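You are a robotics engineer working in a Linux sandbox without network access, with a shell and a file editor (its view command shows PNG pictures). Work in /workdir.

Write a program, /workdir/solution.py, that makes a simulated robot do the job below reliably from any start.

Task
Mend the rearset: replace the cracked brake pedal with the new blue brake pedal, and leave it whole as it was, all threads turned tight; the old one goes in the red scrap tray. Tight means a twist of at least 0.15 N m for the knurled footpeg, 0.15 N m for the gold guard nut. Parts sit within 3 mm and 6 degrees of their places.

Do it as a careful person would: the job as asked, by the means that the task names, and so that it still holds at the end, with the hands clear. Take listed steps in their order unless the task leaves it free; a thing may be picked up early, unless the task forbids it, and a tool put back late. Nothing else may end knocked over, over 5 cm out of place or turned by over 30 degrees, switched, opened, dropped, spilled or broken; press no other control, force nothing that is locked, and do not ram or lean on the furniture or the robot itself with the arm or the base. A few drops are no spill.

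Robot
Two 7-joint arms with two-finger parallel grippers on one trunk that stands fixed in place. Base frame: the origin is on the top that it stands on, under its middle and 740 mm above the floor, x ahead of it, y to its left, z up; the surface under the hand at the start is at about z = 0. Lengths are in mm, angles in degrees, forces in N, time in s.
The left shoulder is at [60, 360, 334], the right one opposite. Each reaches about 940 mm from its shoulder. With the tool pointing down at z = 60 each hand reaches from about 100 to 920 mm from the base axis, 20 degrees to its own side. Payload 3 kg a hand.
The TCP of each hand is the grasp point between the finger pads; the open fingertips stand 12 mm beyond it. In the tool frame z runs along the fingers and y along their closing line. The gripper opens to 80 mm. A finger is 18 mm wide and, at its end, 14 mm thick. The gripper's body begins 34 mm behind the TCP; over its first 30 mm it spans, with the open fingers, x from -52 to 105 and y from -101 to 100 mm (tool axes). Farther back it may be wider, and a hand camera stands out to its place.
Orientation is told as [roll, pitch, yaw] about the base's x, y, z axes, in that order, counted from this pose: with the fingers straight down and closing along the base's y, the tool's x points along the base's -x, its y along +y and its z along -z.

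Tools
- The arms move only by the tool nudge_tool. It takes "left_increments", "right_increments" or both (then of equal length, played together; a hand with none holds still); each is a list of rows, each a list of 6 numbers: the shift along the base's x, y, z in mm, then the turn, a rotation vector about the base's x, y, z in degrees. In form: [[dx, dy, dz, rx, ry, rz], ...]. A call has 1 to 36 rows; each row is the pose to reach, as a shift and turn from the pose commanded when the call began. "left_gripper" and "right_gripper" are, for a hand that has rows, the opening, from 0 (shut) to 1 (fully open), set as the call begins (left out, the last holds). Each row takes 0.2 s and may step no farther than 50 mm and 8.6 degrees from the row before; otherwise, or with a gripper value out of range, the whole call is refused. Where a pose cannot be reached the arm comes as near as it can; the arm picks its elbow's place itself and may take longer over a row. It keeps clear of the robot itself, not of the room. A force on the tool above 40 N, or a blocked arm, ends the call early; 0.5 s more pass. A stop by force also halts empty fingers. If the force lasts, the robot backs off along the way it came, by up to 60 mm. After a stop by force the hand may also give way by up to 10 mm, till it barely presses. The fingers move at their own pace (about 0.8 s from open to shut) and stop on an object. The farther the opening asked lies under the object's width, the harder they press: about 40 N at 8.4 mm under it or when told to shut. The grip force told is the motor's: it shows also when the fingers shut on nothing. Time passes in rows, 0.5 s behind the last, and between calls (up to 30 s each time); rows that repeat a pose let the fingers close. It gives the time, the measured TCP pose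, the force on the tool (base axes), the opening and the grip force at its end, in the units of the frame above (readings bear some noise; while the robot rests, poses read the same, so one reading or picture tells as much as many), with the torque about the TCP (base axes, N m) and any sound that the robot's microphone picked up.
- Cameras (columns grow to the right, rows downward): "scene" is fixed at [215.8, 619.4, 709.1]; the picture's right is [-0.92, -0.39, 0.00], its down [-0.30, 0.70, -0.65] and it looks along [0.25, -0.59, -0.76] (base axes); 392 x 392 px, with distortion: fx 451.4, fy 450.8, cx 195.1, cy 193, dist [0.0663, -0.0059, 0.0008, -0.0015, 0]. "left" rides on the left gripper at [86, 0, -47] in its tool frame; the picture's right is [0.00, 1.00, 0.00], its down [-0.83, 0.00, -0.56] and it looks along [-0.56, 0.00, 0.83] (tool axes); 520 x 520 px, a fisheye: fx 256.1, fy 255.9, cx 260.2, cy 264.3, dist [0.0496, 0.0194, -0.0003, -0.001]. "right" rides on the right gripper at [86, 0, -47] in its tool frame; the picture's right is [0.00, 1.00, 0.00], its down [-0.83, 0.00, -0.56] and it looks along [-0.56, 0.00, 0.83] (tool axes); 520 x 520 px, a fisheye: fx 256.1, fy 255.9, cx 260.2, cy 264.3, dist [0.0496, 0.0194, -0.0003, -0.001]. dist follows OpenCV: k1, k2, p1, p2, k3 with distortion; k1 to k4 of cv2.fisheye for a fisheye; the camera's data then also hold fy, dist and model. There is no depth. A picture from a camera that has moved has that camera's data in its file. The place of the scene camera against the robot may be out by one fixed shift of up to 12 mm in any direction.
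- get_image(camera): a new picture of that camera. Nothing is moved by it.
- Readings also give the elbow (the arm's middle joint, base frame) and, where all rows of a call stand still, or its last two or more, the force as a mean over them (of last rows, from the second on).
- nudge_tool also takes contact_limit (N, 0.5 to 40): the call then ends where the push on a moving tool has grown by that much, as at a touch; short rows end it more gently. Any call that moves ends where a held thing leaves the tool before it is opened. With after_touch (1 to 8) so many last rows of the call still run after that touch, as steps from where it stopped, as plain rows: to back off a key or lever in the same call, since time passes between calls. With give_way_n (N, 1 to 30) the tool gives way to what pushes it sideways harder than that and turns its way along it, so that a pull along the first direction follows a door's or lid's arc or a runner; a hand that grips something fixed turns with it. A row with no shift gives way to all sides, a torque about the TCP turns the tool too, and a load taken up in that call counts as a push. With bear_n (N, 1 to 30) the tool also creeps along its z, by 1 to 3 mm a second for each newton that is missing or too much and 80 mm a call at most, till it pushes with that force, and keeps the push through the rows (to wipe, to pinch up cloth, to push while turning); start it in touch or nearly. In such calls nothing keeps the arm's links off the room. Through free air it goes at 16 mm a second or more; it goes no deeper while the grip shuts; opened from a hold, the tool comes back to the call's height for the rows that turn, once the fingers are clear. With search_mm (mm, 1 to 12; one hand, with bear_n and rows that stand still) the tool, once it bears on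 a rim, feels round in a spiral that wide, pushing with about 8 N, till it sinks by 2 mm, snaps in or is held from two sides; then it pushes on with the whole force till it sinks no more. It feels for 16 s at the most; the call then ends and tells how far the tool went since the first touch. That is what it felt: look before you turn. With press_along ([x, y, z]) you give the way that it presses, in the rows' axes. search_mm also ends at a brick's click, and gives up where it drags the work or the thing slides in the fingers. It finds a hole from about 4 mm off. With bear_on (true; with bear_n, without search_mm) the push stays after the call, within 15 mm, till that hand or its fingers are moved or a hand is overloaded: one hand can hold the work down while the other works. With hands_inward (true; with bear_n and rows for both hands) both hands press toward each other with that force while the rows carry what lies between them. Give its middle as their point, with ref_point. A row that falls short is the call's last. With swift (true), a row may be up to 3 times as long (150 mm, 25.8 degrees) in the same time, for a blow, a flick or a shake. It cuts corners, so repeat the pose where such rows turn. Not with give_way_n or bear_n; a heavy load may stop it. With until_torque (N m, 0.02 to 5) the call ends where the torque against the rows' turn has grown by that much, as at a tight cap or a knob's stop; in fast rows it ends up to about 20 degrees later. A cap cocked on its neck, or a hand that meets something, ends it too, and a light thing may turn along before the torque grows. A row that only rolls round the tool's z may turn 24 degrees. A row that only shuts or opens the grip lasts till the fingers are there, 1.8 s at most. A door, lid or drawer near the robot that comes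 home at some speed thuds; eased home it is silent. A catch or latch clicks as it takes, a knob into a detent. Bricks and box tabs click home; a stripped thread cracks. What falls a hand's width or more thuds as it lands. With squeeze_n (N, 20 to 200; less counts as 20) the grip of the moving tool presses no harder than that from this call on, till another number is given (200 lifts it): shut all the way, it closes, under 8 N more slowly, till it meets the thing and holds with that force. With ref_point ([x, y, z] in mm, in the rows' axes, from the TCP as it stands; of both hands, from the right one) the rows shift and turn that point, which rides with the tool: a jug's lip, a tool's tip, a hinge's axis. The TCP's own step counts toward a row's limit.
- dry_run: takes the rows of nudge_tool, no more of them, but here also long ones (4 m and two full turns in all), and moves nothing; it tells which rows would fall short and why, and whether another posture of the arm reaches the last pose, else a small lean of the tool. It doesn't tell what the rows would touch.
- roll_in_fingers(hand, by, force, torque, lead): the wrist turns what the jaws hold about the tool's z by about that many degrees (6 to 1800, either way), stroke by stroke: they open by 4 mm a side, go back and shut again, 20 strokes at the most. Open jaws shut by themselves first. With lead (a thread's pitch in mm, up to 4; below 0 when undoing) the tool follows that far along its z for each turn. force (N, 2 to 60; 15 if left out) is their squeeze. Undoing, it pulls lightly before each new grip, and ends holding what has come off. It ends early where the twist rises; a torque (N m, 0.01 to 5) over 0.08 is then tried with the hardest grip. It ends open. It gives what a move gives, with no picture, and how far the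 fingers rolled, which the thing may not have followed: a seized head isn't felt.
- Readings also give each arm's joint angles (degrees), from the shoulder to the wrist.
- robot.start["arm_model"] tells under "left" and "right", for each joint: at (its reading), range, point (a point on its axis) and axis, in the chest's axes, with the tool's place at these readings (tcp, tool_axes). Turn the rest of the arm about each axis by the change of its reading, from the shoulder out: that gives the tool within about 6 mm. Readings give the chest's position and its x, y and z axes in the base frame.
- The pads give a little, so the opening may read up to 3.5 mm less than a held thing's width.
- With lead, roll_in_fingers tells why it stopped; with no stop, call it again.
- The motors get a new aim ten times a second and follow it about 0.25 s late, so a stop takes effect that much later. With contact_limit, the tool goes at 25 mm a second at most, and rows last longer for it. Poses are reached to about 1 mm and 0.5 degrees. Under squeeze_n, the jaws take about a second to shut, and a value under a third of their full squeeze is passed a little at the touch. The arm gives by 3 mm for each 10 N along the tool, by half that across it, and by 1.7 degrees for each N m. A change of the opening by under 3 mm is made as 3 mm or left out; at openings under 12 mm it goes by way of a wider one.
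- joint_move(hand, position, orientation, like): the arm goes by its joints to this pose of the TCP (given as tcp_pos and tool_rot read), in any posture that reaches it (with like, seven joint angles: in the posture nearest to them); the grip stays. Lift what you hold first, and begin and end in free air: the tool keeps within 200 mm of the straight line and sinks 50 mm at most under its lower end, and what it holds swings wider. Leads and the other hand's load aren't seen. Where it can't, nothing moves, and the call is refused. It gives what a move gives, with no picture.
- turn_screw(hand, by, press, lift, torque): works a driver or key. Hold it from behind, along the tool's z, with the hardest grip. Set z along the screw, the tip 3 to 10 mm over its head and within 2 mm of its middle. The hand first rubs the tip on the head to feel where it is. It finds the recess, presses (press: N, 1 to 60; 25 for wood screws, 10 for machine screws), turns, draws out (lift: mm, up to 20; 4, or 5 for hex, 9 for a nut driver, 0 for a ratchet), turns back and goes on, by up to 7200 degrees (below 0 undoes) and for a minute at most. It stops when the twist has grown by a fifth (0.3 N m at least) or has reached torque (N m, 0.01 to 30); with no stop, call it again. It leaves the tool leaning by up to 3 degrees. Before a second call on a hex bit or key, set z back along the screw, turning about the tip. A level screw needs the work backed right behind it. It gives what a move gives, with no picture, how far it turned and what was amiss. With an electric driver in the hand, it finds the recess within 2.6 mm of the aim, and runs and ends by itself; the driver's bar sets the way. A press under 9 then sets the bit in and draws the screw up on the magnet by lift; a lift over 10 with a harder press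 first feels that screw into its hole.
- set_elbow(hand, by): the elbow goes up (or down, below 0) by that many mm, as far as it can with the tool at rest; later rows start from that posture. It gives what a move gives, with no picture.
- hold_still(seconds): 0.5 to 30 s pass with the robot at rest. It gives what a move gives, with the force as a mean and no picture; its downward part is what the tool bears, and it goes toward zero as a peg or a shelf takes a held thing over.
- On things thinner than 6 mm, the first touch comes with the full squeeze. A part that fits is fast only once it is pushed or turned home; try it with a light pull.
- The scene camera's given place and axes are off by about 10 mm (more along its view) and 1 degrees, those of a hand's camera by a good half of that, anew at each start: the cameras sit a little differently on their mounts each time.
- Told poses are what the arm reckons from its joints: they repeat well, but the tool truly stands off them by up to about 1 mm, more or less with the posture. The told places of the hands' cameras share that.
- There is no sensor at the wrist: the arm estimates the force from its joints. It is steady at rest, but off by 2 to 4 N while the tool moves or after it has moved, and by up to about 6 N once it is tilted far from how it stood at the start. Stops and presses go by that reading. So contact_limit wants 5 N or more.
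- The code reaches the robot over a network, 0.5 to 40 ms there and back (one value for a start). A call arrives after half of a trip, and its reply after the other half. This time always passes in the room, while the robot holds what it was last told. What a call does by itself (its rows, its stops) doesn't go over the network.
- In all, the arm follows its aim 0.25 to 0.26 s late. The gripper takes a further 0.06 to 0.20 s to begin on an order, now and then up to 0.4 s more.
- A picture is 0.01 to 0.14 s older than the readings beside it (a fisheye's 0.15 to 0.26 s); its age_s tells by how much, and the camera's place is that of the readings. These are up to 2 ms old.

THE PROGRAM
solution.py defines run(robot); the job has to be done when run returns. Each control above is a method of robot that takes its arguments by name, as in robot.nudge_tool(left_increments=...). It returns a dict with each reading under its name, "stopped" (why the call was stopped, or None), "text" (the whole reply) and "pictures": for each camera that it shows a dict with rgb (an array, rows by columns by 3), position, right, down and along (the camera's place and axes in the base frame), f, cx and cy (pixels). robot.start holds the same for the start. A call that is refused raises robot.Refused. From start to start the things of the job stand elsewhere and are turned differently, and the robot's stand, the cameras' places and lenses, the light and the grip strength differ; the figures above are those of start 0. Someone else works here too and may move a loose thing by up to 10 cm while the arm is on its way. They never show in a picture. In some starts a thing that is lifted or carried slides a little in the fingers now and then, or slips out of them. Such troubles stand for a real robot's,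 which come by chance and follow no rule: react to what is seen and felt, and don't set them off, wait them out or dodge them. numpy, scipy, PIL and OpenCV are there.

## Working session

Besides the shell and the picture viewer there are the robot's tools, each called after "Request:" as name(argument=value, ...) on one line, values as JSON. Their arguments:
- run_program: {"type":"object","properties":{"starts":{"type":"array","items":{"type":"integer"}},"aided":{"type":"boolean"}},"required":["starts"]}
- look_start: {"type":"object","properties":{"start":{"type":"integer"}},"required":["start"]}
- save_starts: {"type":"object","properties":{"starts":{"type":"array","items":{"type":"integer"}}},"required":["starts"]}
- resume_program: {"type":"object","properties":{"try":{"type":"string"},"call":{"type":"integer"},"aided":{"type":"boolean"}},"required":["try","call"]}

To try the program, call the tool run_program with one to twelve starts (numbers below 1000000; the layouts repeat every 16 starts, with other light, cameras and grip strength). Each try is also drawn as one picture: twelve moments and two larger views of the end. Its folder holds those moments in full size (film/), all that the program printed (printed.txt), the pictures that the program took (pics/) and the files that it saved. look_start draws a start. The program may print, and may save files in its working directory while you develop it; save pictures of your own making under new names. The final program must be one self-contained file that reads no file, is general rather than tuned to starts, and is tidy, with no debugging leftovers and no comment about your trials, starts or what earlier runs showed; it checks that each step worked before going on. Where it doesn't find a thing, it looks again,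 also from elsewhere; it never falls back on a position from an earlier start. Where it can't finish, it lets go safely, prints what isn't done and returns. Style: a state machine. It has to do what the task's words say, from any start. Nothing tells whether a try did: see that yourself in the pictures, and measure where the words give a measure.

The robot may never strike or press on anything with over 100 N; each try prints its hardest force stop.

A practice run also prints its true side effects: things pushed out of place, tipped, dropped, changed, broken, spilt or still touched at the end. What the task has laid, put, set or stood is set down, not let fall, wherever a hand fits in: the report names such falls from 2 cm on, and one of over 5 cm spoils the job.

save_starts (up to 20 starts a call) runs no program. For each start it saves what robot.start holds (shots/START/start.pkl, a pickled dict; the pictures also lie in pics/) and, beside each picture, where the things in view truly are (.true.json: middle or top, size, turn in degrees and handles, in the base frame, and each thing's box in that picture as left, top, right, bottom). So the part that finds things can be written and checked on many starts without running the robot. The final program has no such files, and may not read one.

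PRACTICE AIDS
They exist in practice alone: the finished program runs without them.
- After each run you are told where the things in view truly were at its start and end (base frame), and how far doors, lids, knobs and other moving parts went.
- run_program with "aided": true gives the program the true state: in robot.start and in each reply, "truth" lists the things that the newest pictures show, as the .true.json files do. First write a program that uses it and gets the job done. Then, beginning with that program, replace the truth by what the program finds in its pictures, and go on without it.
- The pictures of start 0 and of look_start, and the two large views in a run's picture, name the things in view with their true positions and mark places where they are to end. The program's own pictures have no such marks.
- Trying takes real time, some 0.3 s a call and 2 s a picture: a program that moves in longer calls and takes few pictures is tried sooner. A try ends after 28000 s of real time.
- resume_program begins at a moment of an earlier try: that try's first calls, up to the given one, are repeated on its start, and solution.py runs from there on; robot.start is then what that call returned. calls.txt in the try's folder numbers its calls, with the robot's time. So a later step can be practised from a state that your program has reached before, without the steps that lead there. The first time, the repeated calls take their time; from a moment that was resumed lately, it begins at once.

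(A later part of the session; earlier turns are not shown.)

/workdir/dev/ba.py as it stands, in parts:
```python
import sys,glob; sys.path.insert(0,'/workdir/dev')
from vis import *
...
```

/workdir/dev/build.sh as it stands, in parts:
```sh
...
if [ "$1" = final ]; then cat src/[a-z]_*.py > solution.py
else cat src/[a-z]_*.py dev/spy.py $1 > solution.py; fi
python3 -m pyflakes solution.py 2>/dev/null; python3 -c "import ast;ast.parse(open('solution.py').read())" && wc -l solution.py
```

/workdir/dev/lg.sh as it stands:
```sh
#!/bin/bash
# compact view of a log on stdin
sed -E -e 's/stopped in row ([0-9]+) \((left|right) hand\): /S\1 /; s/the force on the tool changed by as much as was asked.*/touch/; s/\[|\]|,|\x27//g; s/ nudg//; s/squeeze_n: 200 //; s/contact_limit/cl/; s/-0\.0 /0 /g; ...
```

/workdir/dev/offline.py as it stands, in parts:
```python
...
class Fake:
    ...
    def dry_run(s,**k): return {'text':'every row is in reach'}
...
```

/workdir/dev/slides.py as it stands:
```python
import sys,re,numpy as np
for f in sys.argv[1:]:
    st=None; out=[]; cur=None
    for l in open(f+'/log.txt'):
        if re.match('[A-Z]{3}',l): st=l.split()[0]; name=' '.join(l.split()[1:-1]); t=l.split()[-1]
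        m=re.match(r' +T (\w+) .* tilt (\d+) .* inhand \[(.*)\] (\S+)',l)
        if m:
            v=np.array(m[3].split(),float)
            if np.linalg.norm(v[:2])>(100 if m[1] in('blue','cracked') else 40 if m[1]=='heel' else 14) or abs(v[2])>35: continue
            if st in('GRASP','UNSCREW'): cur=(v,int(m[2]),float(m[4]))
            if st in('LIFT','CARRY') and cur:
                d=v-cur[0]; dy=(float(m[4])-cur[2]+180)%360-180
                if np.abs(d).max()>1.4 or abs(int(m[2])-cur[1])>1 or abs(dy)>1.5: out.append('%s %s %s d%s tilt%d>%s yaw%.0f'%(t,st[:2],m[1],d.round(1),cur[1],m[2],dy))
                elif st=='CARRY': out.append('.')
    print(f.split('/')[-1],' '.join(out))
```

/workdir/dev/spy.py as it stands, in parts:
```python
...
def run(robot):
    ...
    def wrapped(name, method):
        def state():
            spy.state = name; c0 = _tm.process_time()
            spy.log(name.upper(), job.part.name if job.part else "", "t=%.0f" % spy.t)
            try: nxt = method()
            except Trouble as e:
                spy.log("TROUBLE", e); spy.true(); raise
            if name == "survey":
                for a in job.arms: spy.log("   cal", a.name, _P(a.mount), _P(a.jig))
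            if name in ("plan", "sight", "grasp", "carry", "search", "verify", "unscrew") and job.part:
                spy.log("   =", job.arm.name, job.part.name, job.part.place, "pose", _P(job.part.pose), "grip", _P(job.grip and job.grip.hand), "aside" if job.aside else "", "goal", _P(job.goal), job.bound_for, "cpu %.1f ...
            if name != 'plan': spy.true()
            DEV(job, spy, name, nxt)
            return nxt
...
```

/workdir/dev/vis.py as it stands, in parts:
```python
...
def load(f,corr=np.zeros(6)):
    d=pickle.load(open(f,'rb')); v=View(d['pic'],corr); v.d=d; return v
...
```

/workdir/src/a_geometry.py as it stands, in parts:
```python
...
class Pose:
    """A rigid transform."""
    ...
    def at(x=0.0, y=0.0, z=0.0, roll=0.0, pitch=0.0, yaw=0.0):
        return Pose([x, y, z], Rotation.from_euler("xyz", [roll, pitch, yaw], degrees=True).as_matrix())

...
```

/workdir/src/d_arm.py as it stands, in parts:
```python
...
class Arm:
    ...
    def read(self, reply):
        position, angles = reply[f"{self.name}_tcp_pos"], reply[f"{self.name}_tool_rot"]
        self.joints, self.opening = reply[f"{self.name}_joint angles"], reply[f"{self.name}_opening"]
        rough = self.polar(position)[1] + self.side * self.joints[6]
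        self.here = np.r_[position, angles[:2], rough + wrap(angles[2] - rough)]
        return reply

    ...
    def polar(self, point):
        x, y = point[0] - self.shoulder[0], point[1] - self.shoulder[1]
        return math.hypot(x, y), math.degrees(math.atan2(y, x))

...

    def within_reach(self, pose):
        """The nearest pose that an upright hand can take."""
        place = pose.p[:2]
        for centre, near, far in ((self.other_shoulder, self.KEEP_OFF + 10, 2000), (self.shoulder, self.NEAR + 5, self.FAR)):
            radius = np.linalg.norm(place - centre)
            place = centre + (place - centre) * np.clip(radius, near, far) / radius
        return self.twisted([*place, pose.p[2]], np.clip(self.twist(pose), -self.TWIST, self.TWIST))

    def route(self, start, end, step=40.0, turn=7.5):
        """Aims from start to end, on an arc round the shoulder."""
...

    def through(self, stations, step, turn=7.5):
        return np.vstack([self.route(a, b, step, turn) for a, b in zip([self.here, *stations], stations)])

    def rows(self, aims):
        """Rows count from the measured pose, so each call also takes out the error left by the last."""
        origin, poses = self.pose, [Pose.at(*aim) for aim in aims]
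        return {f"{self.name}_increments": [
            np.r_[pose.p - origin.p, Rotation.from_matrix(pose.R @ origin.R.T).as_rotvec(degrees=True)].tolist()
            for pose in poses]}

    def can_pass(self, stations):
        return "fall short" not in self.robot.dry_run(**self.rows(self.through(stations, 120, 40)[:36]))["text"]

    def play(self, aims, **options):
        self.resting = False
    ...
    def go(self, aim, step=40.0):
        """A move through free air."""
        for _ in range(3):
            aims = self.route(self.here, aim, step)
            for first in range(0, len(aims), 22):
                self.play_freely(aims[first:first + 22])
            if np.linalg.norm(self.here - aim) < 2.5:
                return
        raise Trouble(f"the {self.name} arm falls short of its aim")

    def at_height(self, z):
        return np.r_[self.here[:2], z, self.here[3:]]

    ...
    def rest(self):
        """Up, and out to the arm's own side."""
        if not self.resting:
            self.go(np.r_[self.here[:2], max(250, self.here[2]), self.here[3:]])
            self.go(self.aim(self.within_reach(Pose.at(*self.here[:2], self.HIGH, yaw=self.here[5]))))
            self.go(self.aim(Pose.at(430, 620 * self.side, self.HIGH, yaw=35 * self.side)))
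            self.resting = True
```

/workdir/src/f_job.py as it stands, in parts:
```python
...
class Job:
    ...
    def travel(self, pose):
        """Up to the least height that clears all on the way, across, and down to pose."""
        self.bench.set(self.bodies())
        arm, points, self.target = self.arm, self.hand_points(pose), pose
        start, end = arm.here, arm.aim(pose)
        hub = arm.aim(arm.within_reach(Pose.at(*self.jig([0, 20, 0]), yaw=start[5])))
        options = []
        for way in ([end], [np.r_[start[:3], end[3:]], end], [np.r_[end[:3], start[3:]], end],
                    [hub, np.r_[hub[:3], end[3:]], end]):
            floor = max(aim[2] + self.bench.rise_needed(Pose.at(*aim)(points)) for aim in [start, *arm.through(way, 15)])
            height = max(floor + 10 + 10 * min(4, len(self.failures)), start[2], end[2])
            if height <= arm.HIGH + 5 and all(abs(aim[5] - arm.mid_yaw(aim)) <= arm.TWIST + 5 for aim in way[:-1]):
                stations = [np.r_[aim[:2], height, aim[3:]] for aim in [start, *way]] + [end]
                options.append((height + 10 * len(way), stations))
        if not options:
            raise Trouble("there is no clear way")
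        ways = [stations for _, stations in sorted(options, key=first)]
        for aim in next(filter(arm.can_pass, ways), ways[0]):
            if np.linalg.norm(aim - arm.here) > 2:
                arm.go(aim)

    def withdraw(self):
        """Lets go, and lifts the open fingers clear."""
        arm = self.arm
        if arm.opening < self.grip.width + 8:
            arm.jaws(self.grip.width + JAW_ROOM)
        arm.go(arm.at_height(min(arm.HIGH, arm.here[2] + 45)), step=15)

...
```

```bash
cd /workdir; cat runs/016_*/log.txt | grep " dry .*fall short" | sed -E 's/.*\(row [0-9]+: ([^;]*);.*/\1/' | sort | uniq -c; echo; grep -H "out of reach" runs/016_*/log.txt | sed -E 's/runs.016_(start[0-9]+).*\(row [0-9]+: ([^;]*);.*/\1 \2/' | sort | uniq -c; echo;  grep -H -A1 " dry .*fall short" runs/016_*/log.txt | grep -A1 -v -E "joint 7|stretched|^--|nudg" | sed 's/runs.016_//; s/.log.txt//' | dev/lg.sh 250 | head -30
```

```text
     20 joint 2, 7 at its end (1 is at the shoulder)
      2 joint 3, 7 at its end (1 is at the shoulder)
     93 joint 7 at its end (1 is at the shoulder)
     16 the arm is stretched
     16 the arm would meet the other arm
    206 the arm would meet the robot's body

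      4 start12 the arm is stretched
      1 start12 the arm would meet the other arm
      1 start14 the arm would meet the other arm
     13 start2 the arm is stretched
      1 start3 the arm would meet the other arm
     60 start7 the arm would meet the other arm

start1: 115 dry right hand would fall short: row 7 8 9 (row 7: joint 2 7 at its end (1 is at the shoulder); short by 2 mm and 35 degrees; another posture of the arm reaches the last pose)
start1- 116 243 R 23x-43.7 103.5 0 0.4 -0.3 -158.6 -> 290.6 93.5 135.4 -0.3 -0.1 21 F 0 0.6 -0.1 op 32.7 j 34 14 28 136 -13 33 51 
--
start1: 258 dry left hand would fall short: row 9 10 11 12 13 14 (row 9: the arm would meet the robots body; short by 27 mm and 88 degrees; another posture of the arm reaches the last pose)
start1: 259 dry left hand would fall short: row 14 15 16 17 18 19 20 21 (row 14: the arm would meet the robots body; short by 0 mm and 78 degrees; another posture of the arm reaches the last pose)
start1- 260 701 L 23x45.6 -588.3 0 0 0 -160.1 -> 474.7 31 429.8 0.1 0 -125.3 F -2.2 1.1 1.8 op 80 j 5 -7 32 111 4 75 -90 
--
start1: 417 dry right hand would fall short: row 6 7 8 (row 6: the arm would meet the robots body; short by 7 mm and 88 degrees; another posture of the arm reaches the last pose)
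start1: 418 dry right hand would fall short: row 6 7 8 9 10 (row 6: the arm would meet the robots body; short by 0 mm and 109 degrees; another posture of the arm reaches the last pose)
start1: 419 dry right hand would fall short: row 8 9 10 (row 8: the arm would meet the robots body; short by 0 mm and 83 degrees; another posture of the arm reaches the last pose)
start1: 420 dry right hand would fall short: row 8 9 10 11 (row 8: the arm would meet the robots body; short by 0 mm and 77 degrees; another posture of the arm reaches the last pose)
start1- 421 1029 R 4x0 0 83.3 0 0 0 -> 139.9 129.4 109.3 0 0.4 0 F -0.2 0.2 -2.2 op 19.6 j 55 16 24 138 -13 28 90 
--
start1: 463 dry right hand would fall short: row 6 7 8 (row 6: the arm would meet the robots body; short by 7 mm and 88 degrees; another posture of the arm reaches the last pose)
start1: 464 dry right hand would fall short: row 6 7 8 9 10 (row 6: the arm would meet the robots body; short by 0 mm and 111 degrees; another posture of the arm reaches the last pose)
start1: 465 dry right hand would fall short: row 8 9 10 (row 8: the arm would meet the robots body; short by 0 mm and 84 degrees; another posture of the arm reaches the last pose)
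start1: 466 dry right hand would fall short: row 8 9 10 11 (row 8: the arm would meet the robots body; short by 0 mm and 78 degrees; another posture of the arm reaches the last pose)
start1- 467 1091 R 4x0 0 93.6 0 0 0 -> 139.3 129.8 118.4 -0.1 -0.2 0.3 F 1.1 0.7 -1.3 op 19.8 j 55 14 24 138 -13 29 90 
--
start12: 74 dry left hand would fall short: row 7 8 9 (row 7: the arm would meet the robots body; short by 2 mm and 72 degrees; another posture of the arm reaches the last pose)
start12: 75 dry left hand would fall short: row 7 8 9 10 (row 7: the arm would meet the robots body; short by 0 mm and 65 degrees; another posture of the arm reaches the last pose)
start12: 76 dry left hand would fall short: row 8 9 10 (row 8: the arm would meet the robots body; short by 0 mm and 74 degrees; another posture of the arm reaches the last pose)
start12: 77 dry left hand would fall short: row 8 9 10 11 (row 8: the arm would meet the robots body; short by 0 mm and 71 degrees; another posture of the arm reaches the last pose)
start12- 78 99 L 23x-30.9 -19.3 0 -0.1 -0.1 -161 -> 257.2 16.6 160.6 0 0 -130.4 F -0.1 0.4 -0.2 op 35.4 j 17 -10 46 156 14 31 -80 
--
start12: 273 dry left hand would fall short: row 6 (row 6: the arm would meet the other arm; short by 24 mm and 0 degrees; no clear posture reaches the last pose from here; it does with the tool turned by -13 -8 0 degrees about the base axes)
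start12- 275 686 L 16x0 0 0 0.1 -0.4 -107.9 -> 400.2 -297.9 430 0.2 0 -149 F 0.4 1.4 1.2 op 40.9 j 62 48 2 32 -1 100 -86 
--
start12: 308 dry left hand would fall short: row 6 7 8 (row 6: the arm would meet the other arm; short by 4 mm and 95 degrees; another posture of the arm reaches the last pose)
start12: 309 dry left hand would fall short: row 6 7 8 9 (row 6: the arm would meet the other arm; short by 0 mm and 84 degrees; another posture of the arm reaches the last pose)
```

```bash
cd /workdir; grep -m1 -B8 -A3 TROUBLE runs/016_start9/log.txt | dev/lg.sh 250; echo; grep -m1 -B12 -A8 TROUBLE runs/016_start14/log.txt | dev/lg.sh 200
```

```text
 93 195 L 16x0.3 0.2 -0.2 0.2 0 139.8 -> 177.4 -132.5 107.5 -0.2 -0.3 128.5 F -2.7 1.5 2.3 op 35.6 j 28 24 46 134 -32 33 -132 
 94 207 L roll {by: -220 lead: -1.5 force: 35} -> 177 -132.7 108.7 -0.1 -0.1 -11.5 F -0.7 0.9 0.8 op 36 j 66 16 10 136 -6 28 70 {fingers rolled: -220 strokes: 2}
 95 210 L 16x0.7 0.1 -0.2 0 0.2 139.9 -> 177.6 -133.1 108.7 -0.2 0.1 128.8 F -1.8 -0.6 2 op 36 j 26 24 47 134 -34 33 -131 
 96 223 L roll {by: -220 lead: -1.5 force: 35} -> 176.7 -132.6 109.4 0.1 0.1 -11.3 F -0.9 -0.4 1.6 op 35.7 j 64 16 12 136 -7 28 70 {fingers rolled: -220 strokes: 2}
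 97 227 L 16x1 0 0 0 -0.2 139.7 -> 177.8 -133.1 109.3 -0.3 -0.1 128.1 F -0.1 -1 1.4 op 35.7 j 25 25 49 134 -35 34 -131 
 98 256 L roll {by: -220 lead: -1.5 force: 35} -> 177.2 -132.8 110.3 0.2 0.1 -47 F -2 2.4 1.6 op 36.3 j 56 17 20 136 -12 29 38 {fingers rolled: -220 strokes: 5}
 99 260 L 14x0.5 0.2 -0.3 -0.1 -0.3 175.4 -> 177.2 -132.5 109.5 0.1 0 128.4 F -1.6 0.8 1.2 op 36.3 j 22 26 52 134 -38 35 -129 
 100 275 L roll {by: -220 lead: -1.5 force: 35} -> 157.8 -128.1 110.5 0 0.5 -11 F -5.7 4.3 -0.6 op 0 j 61 15 17 138 -8 28 73 the force on the tool passed its limit at 43 N (the readings are from after the stop); the commanded pose is now the measured
TROUBLE the footpeg doesnt come off: the force on the tool passed its limit at 43 N (the readings are from after the stop); the commanded pose is now the measured one
 T footpeg 176 -133 93 -27 tilt 0 53 133 inhand 19. -1.3 -17.3 -16
RECOVER footpeg t=275
 101 277 L 1x0 0 0 0 0 0 {gripper: 0.51} -> 157.9 -127.9 110.8 0 0.4 -10.8 F -1 2.3 0.7 op 40.7 j 61 15 17 138 -8 28 74 {stops so far: 1 the hardest at 43 N}

 T nut 273 14 66 -100 tilt 0 59 74 inhand -117.8 150.7 21.7 65.3
LAY guard nut 1 t=416
 146 418 R 7x-0.8 0 -26.1 -0.3 -0.1 0.3 {cl: 9} -> 119.8 130.1 19.3 0.1 0.1 -164.8 F -0.3 0.8 -0.3 op 19.8 j 39 38 38 132 -54 28 -74 
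 147 420 R 15x0.2 -0.1 -16.3 0.1 0.1 -0.2 {cl: 6} -> 120.3 130.2 13 0 0.1 -164.9 F 0.6 0.7 0 op 19.8 j 39 38 37 131 -55 27 -74 S9 touch
 T nut 120 130 8 -52 tilt 0 0 15 inhand 0.4 0.1 -5. 112.9
 T nut 273 14 66 -100 tilt 0 59 74 inhand -117.2 152. 52.8 64.9
RELEASE guard nut 1 t=420
 148 421 R 1x0 0 0 0 0 0 {gripper: 0.48} -> 120.3 130.2 13 0 0.1 -164.9 F 0.7 0.9 -0.4 op 38.7 j 39 38 37 131 -55 27 -74 
 149 423 R 4x0 0 45 0 0 0 -> 119.5 129.6 57.8 0 0.1 -164.9 F 1 0.2 -0.5 op 38.7 j 34 32 44 134 -48 30 -79 
 T nut 120 130 8 -52 tilt 0 0 15 inhand -0.5 -0.3 -49.8 112.9
 T nut 273 14 66 -100 tilt 0 59 74 inhand -118.1 151.6 8. 64.9
VERIFY guard nut 1 t=423
TROUBLE there is no clear way
 T nut 120 130 8 -52 tilt 0 0 15 inhand -0.5 -0.3 -49.8 112.9
 T nut 273 14 66 -100 tilt 0 59 74 inhand -118.1 151.6 8. 64.9
RECOVER guard nut 1 t=423
 150 424 R 4x0 0 45 0 0 0 -> 119.4 129.9 103 0 0.1 -164.9 F 1.3 0.7 0.1 op 38.7 j 27 26 52 136 -40 34 -84 
 T nut 120 130 8 -52 tilt 0 0 15 inhand -0.4 0.1 -95. 112.9
 T nut 273 14 66 -100 tilt 0 59 74 inhand -118. 151.9 -37.2 64.9
PLAN guard nut 1 t=424
 = right guard nut 2 jig pose 272.3 14.48 59 0 0 -99.78 grip 0 0 13.5 0 0 -60 goal 120 130 0 0 0 -165 table cpu 0.3
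```

```bash
cd /workdir; grep -E "^  (8[0-9]|9[0-2]|98|100) .* roll" runs/016_start9/log.txt | dev/lg.sh 700; awk '/^RECOVER footpeg/{c++} c==1' runs/016_start9/log.txt | grep -v " dry " | dev/lg.sh 230 | sed -n 10,26p; echo; cat runs/016_*/log.txt | grep "roll {'by': -220" | grep -o "'strokes': '[0-9]*" | sort | uniq -c
```

```text
 84 131 L roll {by: -220 lead: -1.5 force: 35} -> 177 -132.7 103.4 0.1 0.2 -12.4 F -0.4 0.7 2 op 35.6 j 84 17 -7 136 5 28 61 {fingers rolled: -220 strokes: 3}
 86 146 L roll {by: -220 lead: -1.5 force: 35} -> 176.5 -132.5 105.2 0.2 -0.1 -11.4 F -0.5 0.6 0.7 op 35.6 j 80 16 -3 136 1 28 64 {fingers rolled: -220 strokes: 2}
 88 161 L roll {by: -220 lead: -1.5 force: 35} -> 176.2 -132.6 105.4 0 -0.2 -11.1 F 0 0.8 0.6 op 36 j 75 16 2 136 -1 28 67 {fingers rolled: -220 strokes: 2}
 90 176 L roll {by: -220 lead: -1.5 force: 35} -> 176.6 -132.6 106.7 0.1 0 -11.6 F 0.2 0.8 -0.8 op 35.7 j 71 16 6 136 -3 28 67 {fingers rolled: -220 strokes: 2}
 92 191 L roll {by: -220 lead: -1.5 force: 35} -> 177.4 -132.8 107.8 -0.1 0.1 -11.4 F -1 1 0.5 op 35.6 j 68 16 8 136 -5 28 68 {fingers rolled: -220 strokes: 2}
 98 256 L roll {by: -220 lead: -1.5 force: 35} -> 177.2 -132.8 110.3 0.2 0.1 -47 F -2 2.4 1.6 op 36.3 j 56 17 20 136 -12 29 38 {fingers rolled: -220 strokes: 5}
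 100 275 L roll {by: -220 lead: -1.5 force: 35} -> 157.8 -128.1 110.5 0 0.5 -11 F -5.7 4.3 -0.6 op 0 j 61 15 17 138 -8 28 73 the force on the tool passed its limit at 43 N (the readings are from after the stop); the commanded pose is now the measured one {stops so far: 1 the hardest at 43 N fingers rolled: -176 strokes: 3}
GRASP footpeg t=278
 103 279 L 1x0 0 0 0 0 0 {gripper: 0.44} -> 157.7 -127.8 155.9 0 0.5 -11.3 F -0.7 0.3 -1.5 op 34.7 j 59 9 19 138 -4 34 70 {stops so far: 1 the hardest at 43 N}
 108 280 L 2x0 0 5.2 0 0 0 -> 157.6 -127.8 161.5 0 0.5 -11.3 F -1.1 0.3 -1.5 op 34.7 j 59 8 19 138 -4 35 70 {stops so far: 1 the hardest at 43 N}
 109 285 L 23x14.7 -3.6 -0.3 -0.5 0 -161.5 -> 172.3 -131.4 161.1 -0.4 0 -172.9 F -0.3 0.1 0.6 op 34.7 j 41 10 36 136 -10 36 -88 {stops so far: 1 the hardest at 43 N}
 110 287 L 9x5.4 -1.2 0 -0.4 0.2 -58.7 -> 177.4 -133.1 160.9 0.2 0.2 128.2 F -0.6 1.3 0.9 op 34.7 j 35 12 41 136 -13 36 -146 {stops so far: 1 the hardest at 43 N}
 111 288 L 2x0.3 0.5 -17.9 0.3 0 0.2 -> 178.2 -132.4 142.6 -0.2 -0.4 128.7 F 0.1 -0.7 2.7 op 34.7 j 36 15 40 136 -16 35 -143 {stops so far: 1 the hardest at 43 N}
 112 290 L 8x-0.5 -0.2 -31.6 -0.4 -0.1 -0.3 {cl: 9} -> 176.8 -132.4 111.7 0.1 -0.1 128.4 F -1 -0.5 1.8 op 34.7 j 38 19 36 136 -22 31 -139 {stops so far: 1 the hardest at 43 N}
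 113 293 L 8x0.9 -0.2 -8.7 0 -0.1 0 {cl: 9} -> 178.4 -132.1 103.2 0 0.2 128.5 F -3 0 1.1 op 34.7 j 39 20 35 135 -24 30 -138 {stops so far: 1 the hardest at 43 N}
 114 294 L 1x0 0 0 0 0 0 {gripper: 0} -> 177.2 -133.2 103.1 0.1 0.4 128.4 F -6.5 -2.1 0.4 op 23 j 39 20 35 136 -24 29 -138 {stops so far: 1 the hardest at 43 N}
 = left footpeg jig pose 177.74 -132.63 47 0 0 -101.85 grip 0 0 56.2 0 0.2 -129.65 goal None None cpu 0.1
 T footpeg 176 -133 93 -25 tilt 0 53 133 inhand 1. 0.8 -10.1 -153.4
UNSCREW footpeg t=294
 115 303 L roll {by: -220 lead: -1.5 force: 35} -> 177 -131.9 108.8 -0.4 0.1 -11.5 F -0.5 0.8 -2.2 op 23 j 75 16 2 137 0 28 65 it has come off its thread and is still held {stops so far: 1 the hardest at 43 N fingers rolled: -220 
 116 304 L 1x0 0 0 0 0 0 {gripper: 0} -> 176.9 -132 109.4 -0.3 0.1 -11.5 F -0.6 1.5 -1.9 op 23 j 75 16 2 137 0 28 65 {stops so far: 1 the hardest at 43 N}
 = left footpeg jig pose 177.74 -132.63 47 0 0 -101.85 grip 0 0 50.6 0 0 0 goal None None cpu 0
 T footpeg 177 -132 99 -165 tilt 1 59 139 inhand 0.1 0.1 -10.4 -153.5
LIFT footpeg t=304
```

```bash
cd /workdir; python3 dev/slides.py runs/016_start* | cut -c1-900
```

```text
016_start1 . t=408 CA nut d[ 0.8 -1.6  0.9] tilt0>0 yaw0 . t=619 CA heel d[ 0.6  0.  -3.9] tilt0>4 yaw1 t=670 CA cracked d[ 1.  -0.9 -3.2] tilt1>5 yaw1 . . . t=820 CA nut d[ 0.1  0.9 -3. ] tilt0>0 yaw-1 t=846 CA nut d[-0.7  0.5 -3.6] tilt0>0 yaw-1 . t=1027 CA nut d[-1.   2.1 -3.9] tilt0>0 yaw-1 t=1058 CA nut d[-0.1  0.2 -3.7] tilt0>0 yaw-0 t=1090 CA nut d[-0.9  2.5 -0.4] tilt0>0 yaw-1 .
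016_start12 . . . . . . . . . . .
016_start14 . . . . . . . . . .
016_start15 . . . . . . . . . . . .
016_start2 . . t=584 CA nut d[ 0.1 -0.4 -2.5] tilt0>0 yaw-0 t=610 CA heel d[-0.4  0.3 -2.2] tilt0>2 yaw0 . . . . . .
016_start26 . . . . . . . . . . .
016_start3 . . . t=602 CA heel d[ 1.2 -0.1 -3.1] tilt0>3 yaw0 t=616 CA heel d[ 0.3  0.3 -2.3] tilt0>6 yaw0 t=661 CA cracked d[-1.5  0.  -4.3] tilt1>6 yaw1 . . . t=860 CA heel d[ 1.2  0.4 -3.4] tilt0>4 yaw-0 t=936 CA nut d[-0.4  0.  -0.8] tilt0>0 yaw8 . .
016_start4 . . . . t=651 CA cracked d[ 0.7  1.7 -0.3] tilt1>1 yaw-1 . . . . . . . . . . .
016_start5 . . t=580 CA nut d[ 0.1 -1.5  0.4] tilt0>0 yaw-0 . . . t=710 CA blue d[-0.9 -0.3 -2.4] tilt0>3 yaw1 t=736 CA blue d[-0.5 -1.  -1.6] tilt0>3 yaw1 t=766 CA heel d[-0.8  0.2 -4.3] tilt0>4 yaw-1 t=805 CA heel d[-0.9 -0.1 -2.7] tilt0>3 yaw-0 . . . t=1364 CA nut d[-0.1  1.5 -0.7] tilt0>0 yaw-0 . . . . t=2462 CA nut d[ 0.  -0.2 -0.1] tilt6>8 yaw-0 t=2493 CA nut d[-0.4  1.6 -3.2] tilt0>0 yaw1 t=2916 CA nut d[ 0.6 -0.3 -2.3] tilt0>0 yaw-1 . . t=3465 CA nut d[-0.8  1.6 -0.5] tilt0>0 yaw-1 t=3888 CA nut d[ 0.5 -1.6  0.9] tilt0>0 yaw0 . . .
016_start7 .
016_start8 . . . . . . . . . .
016_start9 . . . . t=735 CA cracked d[-0.5  1.6 -0.7] tilt1>1 yaw0 t=766 CA blue d[ 3.6 -1.3 -0.2] tilt0>1 yaw-2 t=800 LI blue d[ -2.5  10.5 -11.4] tilt0>0 yaw16 t=802 CA blue d[ -2.3   9.2 -11.6] tilt0>0 yaw16 t=835 CA blue d[ -1.2   8.7 -12.7] tilt0>2 yaw16 . t=893 CA blue d[ 1.3  1.  -4.5] tilt0>7 yaw1 . . . . . t=1830 CA nut d[-0.5 -0.2 -3.1] tilt0>0 yaw-0 . t=2257 CA nut d[ 0.7  0.5 -4.9] tilt0>0 yaw-0 . . t=2707 CA nut d[ 0.3  0.  -3.6] tilt0>0 yaw0 t=2733 CA nut d[-0.1  0.1 -3.7] tilt0>0 yaw0 . . . t=3422 CA nut d[ 0.7  0.  -1.6] tilt0>0 yaw-0 . t=3855 CA nut d[-0.7  0.9 -2.7] tilt0>0 yaw0 . . . . .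 . . . . . . . . . . .
```

```bash
cd /workdir; grep -h "search_mm" runs/016_*/log.txt | sed -E 's/ j \[[^]]*\]//' | dev/lg.sh 330 | cut -c50-; for s in 5 3; do grep -v " dry " runs/016_start$s/log.txt | awk '/^[A-Z]{3}/{p=0} /^MOUNT (blue|heel)/{p=1} /^TROUBLE the (blue|heel).*stud/{p=1} p' | sed -E 's/ j \[[^]]*\]//; s/[0-9]+x\[[^]]*\]//' | dev/lg.sh 130 | grep -v -E "cl: (25|9).*op [0-9.]+ $"; done
```

```text
 -> 282.6 56.5 81.9 -0.1 0.4 -142.8 F 0.7 1 0.3 op 19.6 S5 it sank and bears again or is held from two sides; the commanded pose is now the measured one {the right tool went since the first touc: 0 0 -0.1}
 -> 282.6 56.6 82.1 0 0.1 -142.8 F 1 2.1 1 op 19.6 S5 it sank and bears again or is held from two sides; the commanded pose is now the measured one {the right tool went since the first touc: 0 0 -0.1}
} -> 283 106.5 83 -0.1 0.7 -140.6 F 0.2 1.3 0.3 op 19.6 S5 it sank and bears again or is held from two sides; the commanded pose is now the measured one {the right tool went since the first touc: 0 -0.1 -0.1}
} -> 283.4 106.9 82.8 -0.1 0.4 -140.6 F 1.1 1 0 op 19.6 S5 it sank and bears again or is held from two sides; the commanded pose is now the measured one {the right tool went since the first touc: 0 0 -0.1}
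} -> 291.4 76.1 78.5 0.1 -0.2 -142.8 F 0.9 0.9 0.2 op 20.9 S5 it sank and bears again or is held from two sides; the commanded pose is now the measured one {the right tool went since the first touc: -0.2 -0.4 -3.3}
 -> 275.1 45.5 78.3 0 0 -144 F -0.7 -0.5 1.1 op 19.8 S5 it sank and bears again or is held from two sides; the commanded pose is now the measured one {the right tool went since the first touc: 0.3 -0.9 -3.7}
} -> 274.8 45.3 79.3 0.1 -0.1 -143.1 F 0.7 0.6 0.6 op 19.8 S5 it sank and bears again or is held from two sides; the commanded pose is now the measured one {the right tool went since the first touc: -0.4 -0.7 -3.5}
} -> 275.1 45.2 78.2 0.1 -0.6 9.3 F 0.1 1.6 0.7 op 19.8 S5 it sank and bears again or is held from two sides; the commanded pose is now the measured one {the left tool went since the first touch: 0 0 -0.1}
} -> 274.1 44.9 81 0 0.3 -142.9 F 1.4 -0.8 1.5 op 19.5 S5 it sank and bears again or is held from two sides; the commanded pose is now the measured one {the right tool went since the first touc: -1.3 -0.9 -4.2}
4} -> 274.8 45.2 79 0.1 -0.2 -142.8 F 0.6 0.1 1.7 op 19.8 S5 it sank and bears again or is held from two sides; the commanded pose is now the measured one {the right tool went since the first touc: -0.3 -0.3 -3.3}
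4} -> 270.8 95.6 79 0 0.6 -140.2 F 0.5 -1.8 -0.4 op 19.8 S5 it sank and bears again or is held from two sides; the commanded pose is now the measured one {the right tool went since the first touc: -0.1 0 -0.1}
 -> 305.7 -60.2 78.3 0 0.2 4.9 F -1.5 2 0.1 op 20 S5 it sank and bears again or is held from two sides; the commanded pose is now the measured one {the left tool went since the first touch: 0.3 -0.2 -0.1}
 -> 233.1 -120 79 0 0.1 -4.9 F 0.6 -1.3 3.5 op 19.7 S5 it sank and bears again or is held from two sides; the commanded pose is now the measured one {the left tool went since the first touch: -0.2 0.3 -3.1 stops so far: 1 the hardest at 43 N}
} -> 233.1 -119.9 78.1 0.2 -0.3 -4.8 F 1.6 -9.6 2.7 op 19.7 {the left tool went since the first touch: 0.2 0.1 -0.6 stops so far: 1 the hardest at 43 N}
} -> 233 -119.8 82.3 0 0.7 -5 F -2.4 1.4 2.9 op 19.6 S5 it sank and bears again or is held from two sides; the commanded pose is now the measured one {the left tool went since the first touch: -0.5 0.5 -3.3 stops so far: 1 the hardest at 43 N}
} -> 233 -120.1 82.4 0.2 0.2 -5.1 F -1.5 0.5 2.7 op 19.6 S5 it sank and bears again or is held from two sides; the commanded pose is now the measured one {the left tool went since the first touch: 0 0 -0.1 stops so far: 1 the hardest at 43 N}
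} -> 232 -120 78.4 0 -0.1 -5 F -1.1 -0.7 3 op 19.7 S5 it sank and bears again or is held from two sides; the commanded pose is now the measured one {the left tool went since the first touch: -1.1 0.5 -3.7 stops so far: 1 the hardest at 43 N}
} -> 236.8 -70 79.1 0 -0.2 -2.2 F -1.9 0.7 3.2 op 19.7 S5 it sank and bears again or is held from two sides; the commanded pose is now the measured one {the left tool went since the first touch: -0.4 0.3 -3.3 stops so far: 1 the hardest at 43 N}
4} -> 237.2 -69.6 79.4 -0.2 -0.3 -3 F -1.6 0.3 2.3 op 19.6 S5 it sank and bears again or is held from two sides; the commanded pose is now the measured one {the left tool went since the first touch: -0.7 0.5 -3.2 stops so far: 1 the hardest at 43 N}
4} -> 237.4 -69.9 78.9 -0.1 0 -2.5 F 0.3 0.2 2.9 op 19.7 S5 it sank and bears again or is held from two sides; the commanded pose is now the measured one {the left tool went since the first touch: -0.6 0.4 -3.3 stops so far: 1 the hardest at 43 N}
4} -> 236.9 -69.8 79.1 -0.1 -0.1 -2.4 F -2.3 0.4 0.3 op 19.7 S5 it sank and bears again or is held from two sides; the commanded pose is now the measured one {the left tool went since the first touch: -0.8 0.4 -3.4 stops so far: 1 the hardest at 43 N}
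4} -> 237.6 -69.7 78.7 0.3 -0.3 -2.4 F -2.6 1.1 2.8 op 19.7 S5 it sank and bears again or is held from two sides; the commanded pose is now the measured one {the left tool went since the first touch: -0.4 0.2 -3.4 stops so far: 1 the hardest at 43 N}
MOUNT blue pedal t=685
 272 689 R {cl: 6} -> 221.8 23.3 56.5 -0.1 -0.1 79.8 F 0.6 -0.6 0.2 op 29.1 S11 touch
 275 695 R {cl: 6} -> 222.3 23.7 58.7 0.3 0 81.3 F 0.2 -0.2 0.8 op 29.1 S10 touch
 278 701 R {cl: 6} -> 221.9 23.3 58.5 -0.2 -0.1 79 F 1.1 -0.3 0.2 op 29.1 S10 touch
 281 707 R {cl: 6} -> 221.9 23.8 58.5 0.2 0.2 80 F -1 -0.8 -0.2 op 29.1 S9 touch
TROUBLE the blue pedal doesnt go over its stud
 T blue 217 -15 91 -91 tilt 3 64 119 inhand -38.9 -2.5 6.6 -171
MOUNT blue pedal t=740
 313 748 R {cl: 6} -> 222.2 23.7 43.4 -0.1 0 79.7 F -0.1 -0.2 -0.3 op 29.1 S23 touch
 T blue 218 -15 53 -91 tilt 0 30 76 inhand -38.8 -2.8 9.6 -170.7
MOUNT heel guard t=771
 334 777 R {cl: 6} -> 227.4 87 78.3 -0.2 0.3 88.1 F 0.2 -1.2 2.6 op 11.2 S17 touch
 337 785 R {cl: 6} -> 227.7 87.1 77 0.2 0.5 87.5 F 0.4 -0.9 -0.2 op 11.2 S19 touch
 340 790 R {cl: 6} -> 227.8 87.7 91.5 -0.4 0.5 87.7 F 0.5 -0.2 -0.2 op 11.2 S4 touch
 343 794 R {cl: 6} -> 228.4 87.9 91.9 0 0.7 88 F 0.1 -1.7 -0.2 op 11.2 S5 touch
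 346 802 R {cl: 6} -> 227 87.8 76.1 -0.2 0.5 87.9 F -0.4 -1.1 0.6 op 11.2 S21 touch
TROUBLE the heel guard doesnt go over its stud
 T heel 251 73 99 -92 tilt 3 86 111 inhand -13.9 -24.9 -11.9 -179.9
MOUNT heel guard t=840
 382 847 R {cl: 6} -> 227 87.6 73 -0.4 0.2 88.2 F 1.3 0.5 0.8 op 11.2 S22 touch
 T heel 252 73 64 -92 tilt 0 54 73 inhand -13.8 -25.4 -9.2 179.8
MOUNT blue pedal t=712
 287 718 L {cl: 6} -> 239.3 -55.9 43.9 -0.2 0.3 -98.5 F 2.3 -0.3 1.2 op 29.2 S23 touch
 T blue 235 -94 53 -90 tilt 0 29 77 inhand 38.3 1.3 9.3 8.5
MOUNT heel guard t=789
 348 792 L {cl: 6} -> 243.1 7.1 88.2 0.4 0 -90.8 F 0.6 -0.6 -0.1 op 11.5 S7 touch
 351 797 L {cl: 6} -> 243.4 6.6 88.3 0 0.2 -90.7 F 1.4 -2.6 1.2 op 11.5 S8 touch
 354 802 L {cl: 6} -> 243.5 8.2 88.1 0 -0.3 -90.8 F 0.3 -1.2 0.9 op 11.5 S7 touch
 357 807 L {cl: 6} -> 244.2 7.3 88.1 0 -0.2 -90.7 F 2.1 -1.5 0 op 11.5 S6 touch
 360 812 L {cl: 6} -> 242.1 8 88.2 0 -0.2 -90.8 F -1.6 -2.2 -0.7 op 11.5 S7 touch
TROUBLE the heel guard doesnt go over its stud
 T heel 266 -8 102 -91 tilt 1 91 112 inhand 14.9 24.2 -8.5 -0.1
MOUNT heel guard t=865
 400 868 R {cl: 6} -> 242.4 7.5 88.6 0 0.1 89.3 F -1.9 -0.8 -0.3 op 11.2 S5 touch
 403 875 R {cl: 6} -> 242.7 6.9 76.1 -0.6 0.2 88.9 F -1.5 1.6 1.9 op 11.2 S17 touch
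 406 880 R {cl: 6} -> 242.1 9.3 90.9 -0.6 0.2 89.2 F -2.3 0.9 0.3 op 11.2 S4 touch
 409 885 R {cl: 6} -> 242.8 7.9 89.4 -0.4 -0.1 89 F -0.6 1.1 0.2 op 11.2 S6 touch
 412 893 R {cl: 6} -> 241.8 7.6 74.3 -0.4 0 89.4 F -1.3 -0.3 2 op 11.2 S21 touch
 T heel 267 -5 64 -91 tilt 3 51 77 inhand -12.3 -25.3 -10.5 179.6
```

```bash
cd /workdir; cat > dev/ed.py <<'EOF'
def sub(f,a,b):
    f={'a':'src/a_geometry.py','b':'src/b_things.py','c':'src/c_vision.py','d':'src/d_arm.py','e':'src/e_bench.py','f':'src/f_job.py'}.get(f,f)
    s=open('/workdir/'+f).read(); assert s.count(a)==1,(f,s.count(a),a); open('/workdir/'+f,'w').write(s.replace(a,b))
EOF
python3 - <<'EOF'
exec(open('dev/ed.py').read())
sub('d','''    def can_pass(self, stations):
        return "fall short" not in self.robot.dry_run(**self.rows(self.through(stations, 120, 40)[:36]))["text"]

''','')
sub('d','''    def through(self, stations, step, turn=7.5):
        return np.vstack([self.route(a, b, step, turn) for a, b in zip([self.here, *stations], stations)])
''','''    def through(self, stations, step):
        return np.vstack([self.route(a, b, step) for a, b in zip([self.here, *stations], stations)])
''')
sub('d','''    def within_reach(self, pose):''','''    def ceiling(self, point):
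        """How high the hand gets above point before the arm is stretched or meets the other shoulder."""
        stretched = 89 + math.sqrt(max(0, 805 ** 2 - self.polar(point)[0] ** 2))
        return min(self.HIGH, max(250, stretched), 175 + 3 * max(0, np.linalg.norm(point[:2] - self.other_shoulder) - 235))

    def within_reach(self, pose):''')
sub('d','''        """A move through free air."""
''','''        """A move through free air."""
        aim = np.r_[aim[:2], min(aim[2], self.ceiling(aim)), aim[3:]]
''')
sub('d','''            self.go(np.r_[self.here[:2], max(250, self.here[2]), self.here[3:]])
            self.go(self.aim(self.within_reach(Pose.at(*self.here[:2], self.HIGH, yaw=self.here[5]))))
''','''            self.go(self.at_height(self.HIGH))
''')
sub('f','''        ways = [stations for _, stations in sorted(options, key=first)]
        for aim in next(filter(arm.can_pass, ways), ways[0]):
''','''        for aim in min(options, key=first)[1]:
''')
sub('f','arm.go(arm.at_height(min(arm.HIGH, arm.here[2] + 45)), step=15)','arm.go(arm.at_height(arm.here[2] + 45), step=15)')
sub('dev/spy.py','''            spy.state = name; c0''','''            if spy.t > 2300: print("dev stop"); raise StopIteration
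            spy.state = name; c0''')
EOF
grep -h "meet the other arm" runs/016_start{12,14,3}/log.txt | grep -v " dry " | dev/lg.sh 260; grep -B3 -A1 "meet the other arm" runs/016_start3/log.txt | grep -v " dry " | dev/lg.sh 160 | tail -12; python3 - <<'EOF'
import pickle
s=pickle.load(open('/workdir/shots/0/start.pkl','rb'))
for j in s['arm_model']['right'] if isinstance(s['arm_model']['right'],list) else s['arm_model']['right'].items(): print(j)
EOF
```

```text
 277 691 L 10x-0.3 1 -329.7 0 0.1 0.1 -> 285 -343.6 208.7 -0.2 0 -148.7 F 0.7 0.8 1 op 40.9 j 38 56 54 73 -45 73 -56 {left hand out of reach approached as fa: row 7 (row 7: the arm would meet the other arm; short by 35 mm and 0 degrees)}
 256 701 L 10x-234.2 -239.5 0.1 -0.2 0.3 -53.4 -> 298.1 -254 429.7 0.1 -0.3 -147.8 F 1.3 0.4 1.2 op 41 j 16 52 90 76 -53 99 -52 {left hand out of reach approached as fa: row 9 (row 9: the arm would meet the other arm; short by 10 mm and 1 degrees)}
 422 913 L 11x0.7 -0.9 -360.9 -0.2 0.2 0.2 -> 258.3 -211.8 339.1 -0.3 -0.1 119.9 F -0.3 -2 1.1 op 29.5 j 18 17 59 105 -16 67 -158 {left hand out of reach approached as fa: row 3 (row 3: the arm would meet the other arm; short by 17 mm and 0 degrees)}
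 T nut 140 -131 8 -22 tilt 0 0 15 inhand -160.3 -83.3 -87.8 -27.6
 T nut 291 -32 89 -16 tilt 0 82 97 inhand -0.5 0.5 -6.5 -21.6
CARRY guard nut 2 t=570
--
 420 908 L 23x109.7 -514.6 0 -0.1 -0.2 -163.3 -> 540.8 104.5 430.4 0.1 0.1 -128.7 F 1.7 0.7 -0.1 op 29.5 j -6 -4 33 108 2 75 -102 
 421 912 L 16x-282.5 -316.3 0.1 0.1 0.1 -111.3 -> 257.6 -210.9 430.4 -0.3 -0.1 119.8 F 0.7 -0.8 0.4 op 29.5 j 17 14 60 94 -13 79 -161 
 422 913 L 11x0.7 -0.9 -360.9 -0.2 0.2 0.2 -> 258.3 -211.8 339.1 -0.3 -0.1 119.9 F -0.3 -2 1.1 op 29.5 j 18 17 59 105 -16 67 -158 {left hand out of reach approa
TROUBLE the left arm cant reach its aim
('at', [-0.29, -10.92, 0.22, 125.88, 0.04, 65.04, -0.08])
('range', [[-164.0, 164.0], [-99.0, 99.0], [-164.0, 164.0], [6.0, 174.0], [-164.0, 164.0], [-33.0, 179.0], [-209.0, 119.0]])
('point', [[60.0, -360.0, 0.0], [60.0, -360.0, 0.0], [0.2, -359.7, 310.3], [81.2, -359.8, 325.9], [464.1, -360.4, 238.7], [464.1, -360.4, 238.7], [552.1, -360.5, 131.7]])
('axis', [[0.0, 0.0, 1.0], [0.0051, 1.0, 0.0], [-0.1894, 0.001, 0.9819], [0.0013, 1.0, -0.0007], [0.9066, -0.0015, -0.422], [0.0016, 1.0, -0.0001], [0.0, -0.0001, -1.0]])
('slides', [False, False, False, False, False, False, False])
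('tcp', [552.1, -360.5, 31.7])
('tool_axes', [[-1.0, 0.0002, 0.0], [0.0002, 1.0, -0.0001], [0.0, -0.0001, -1.0]])
```

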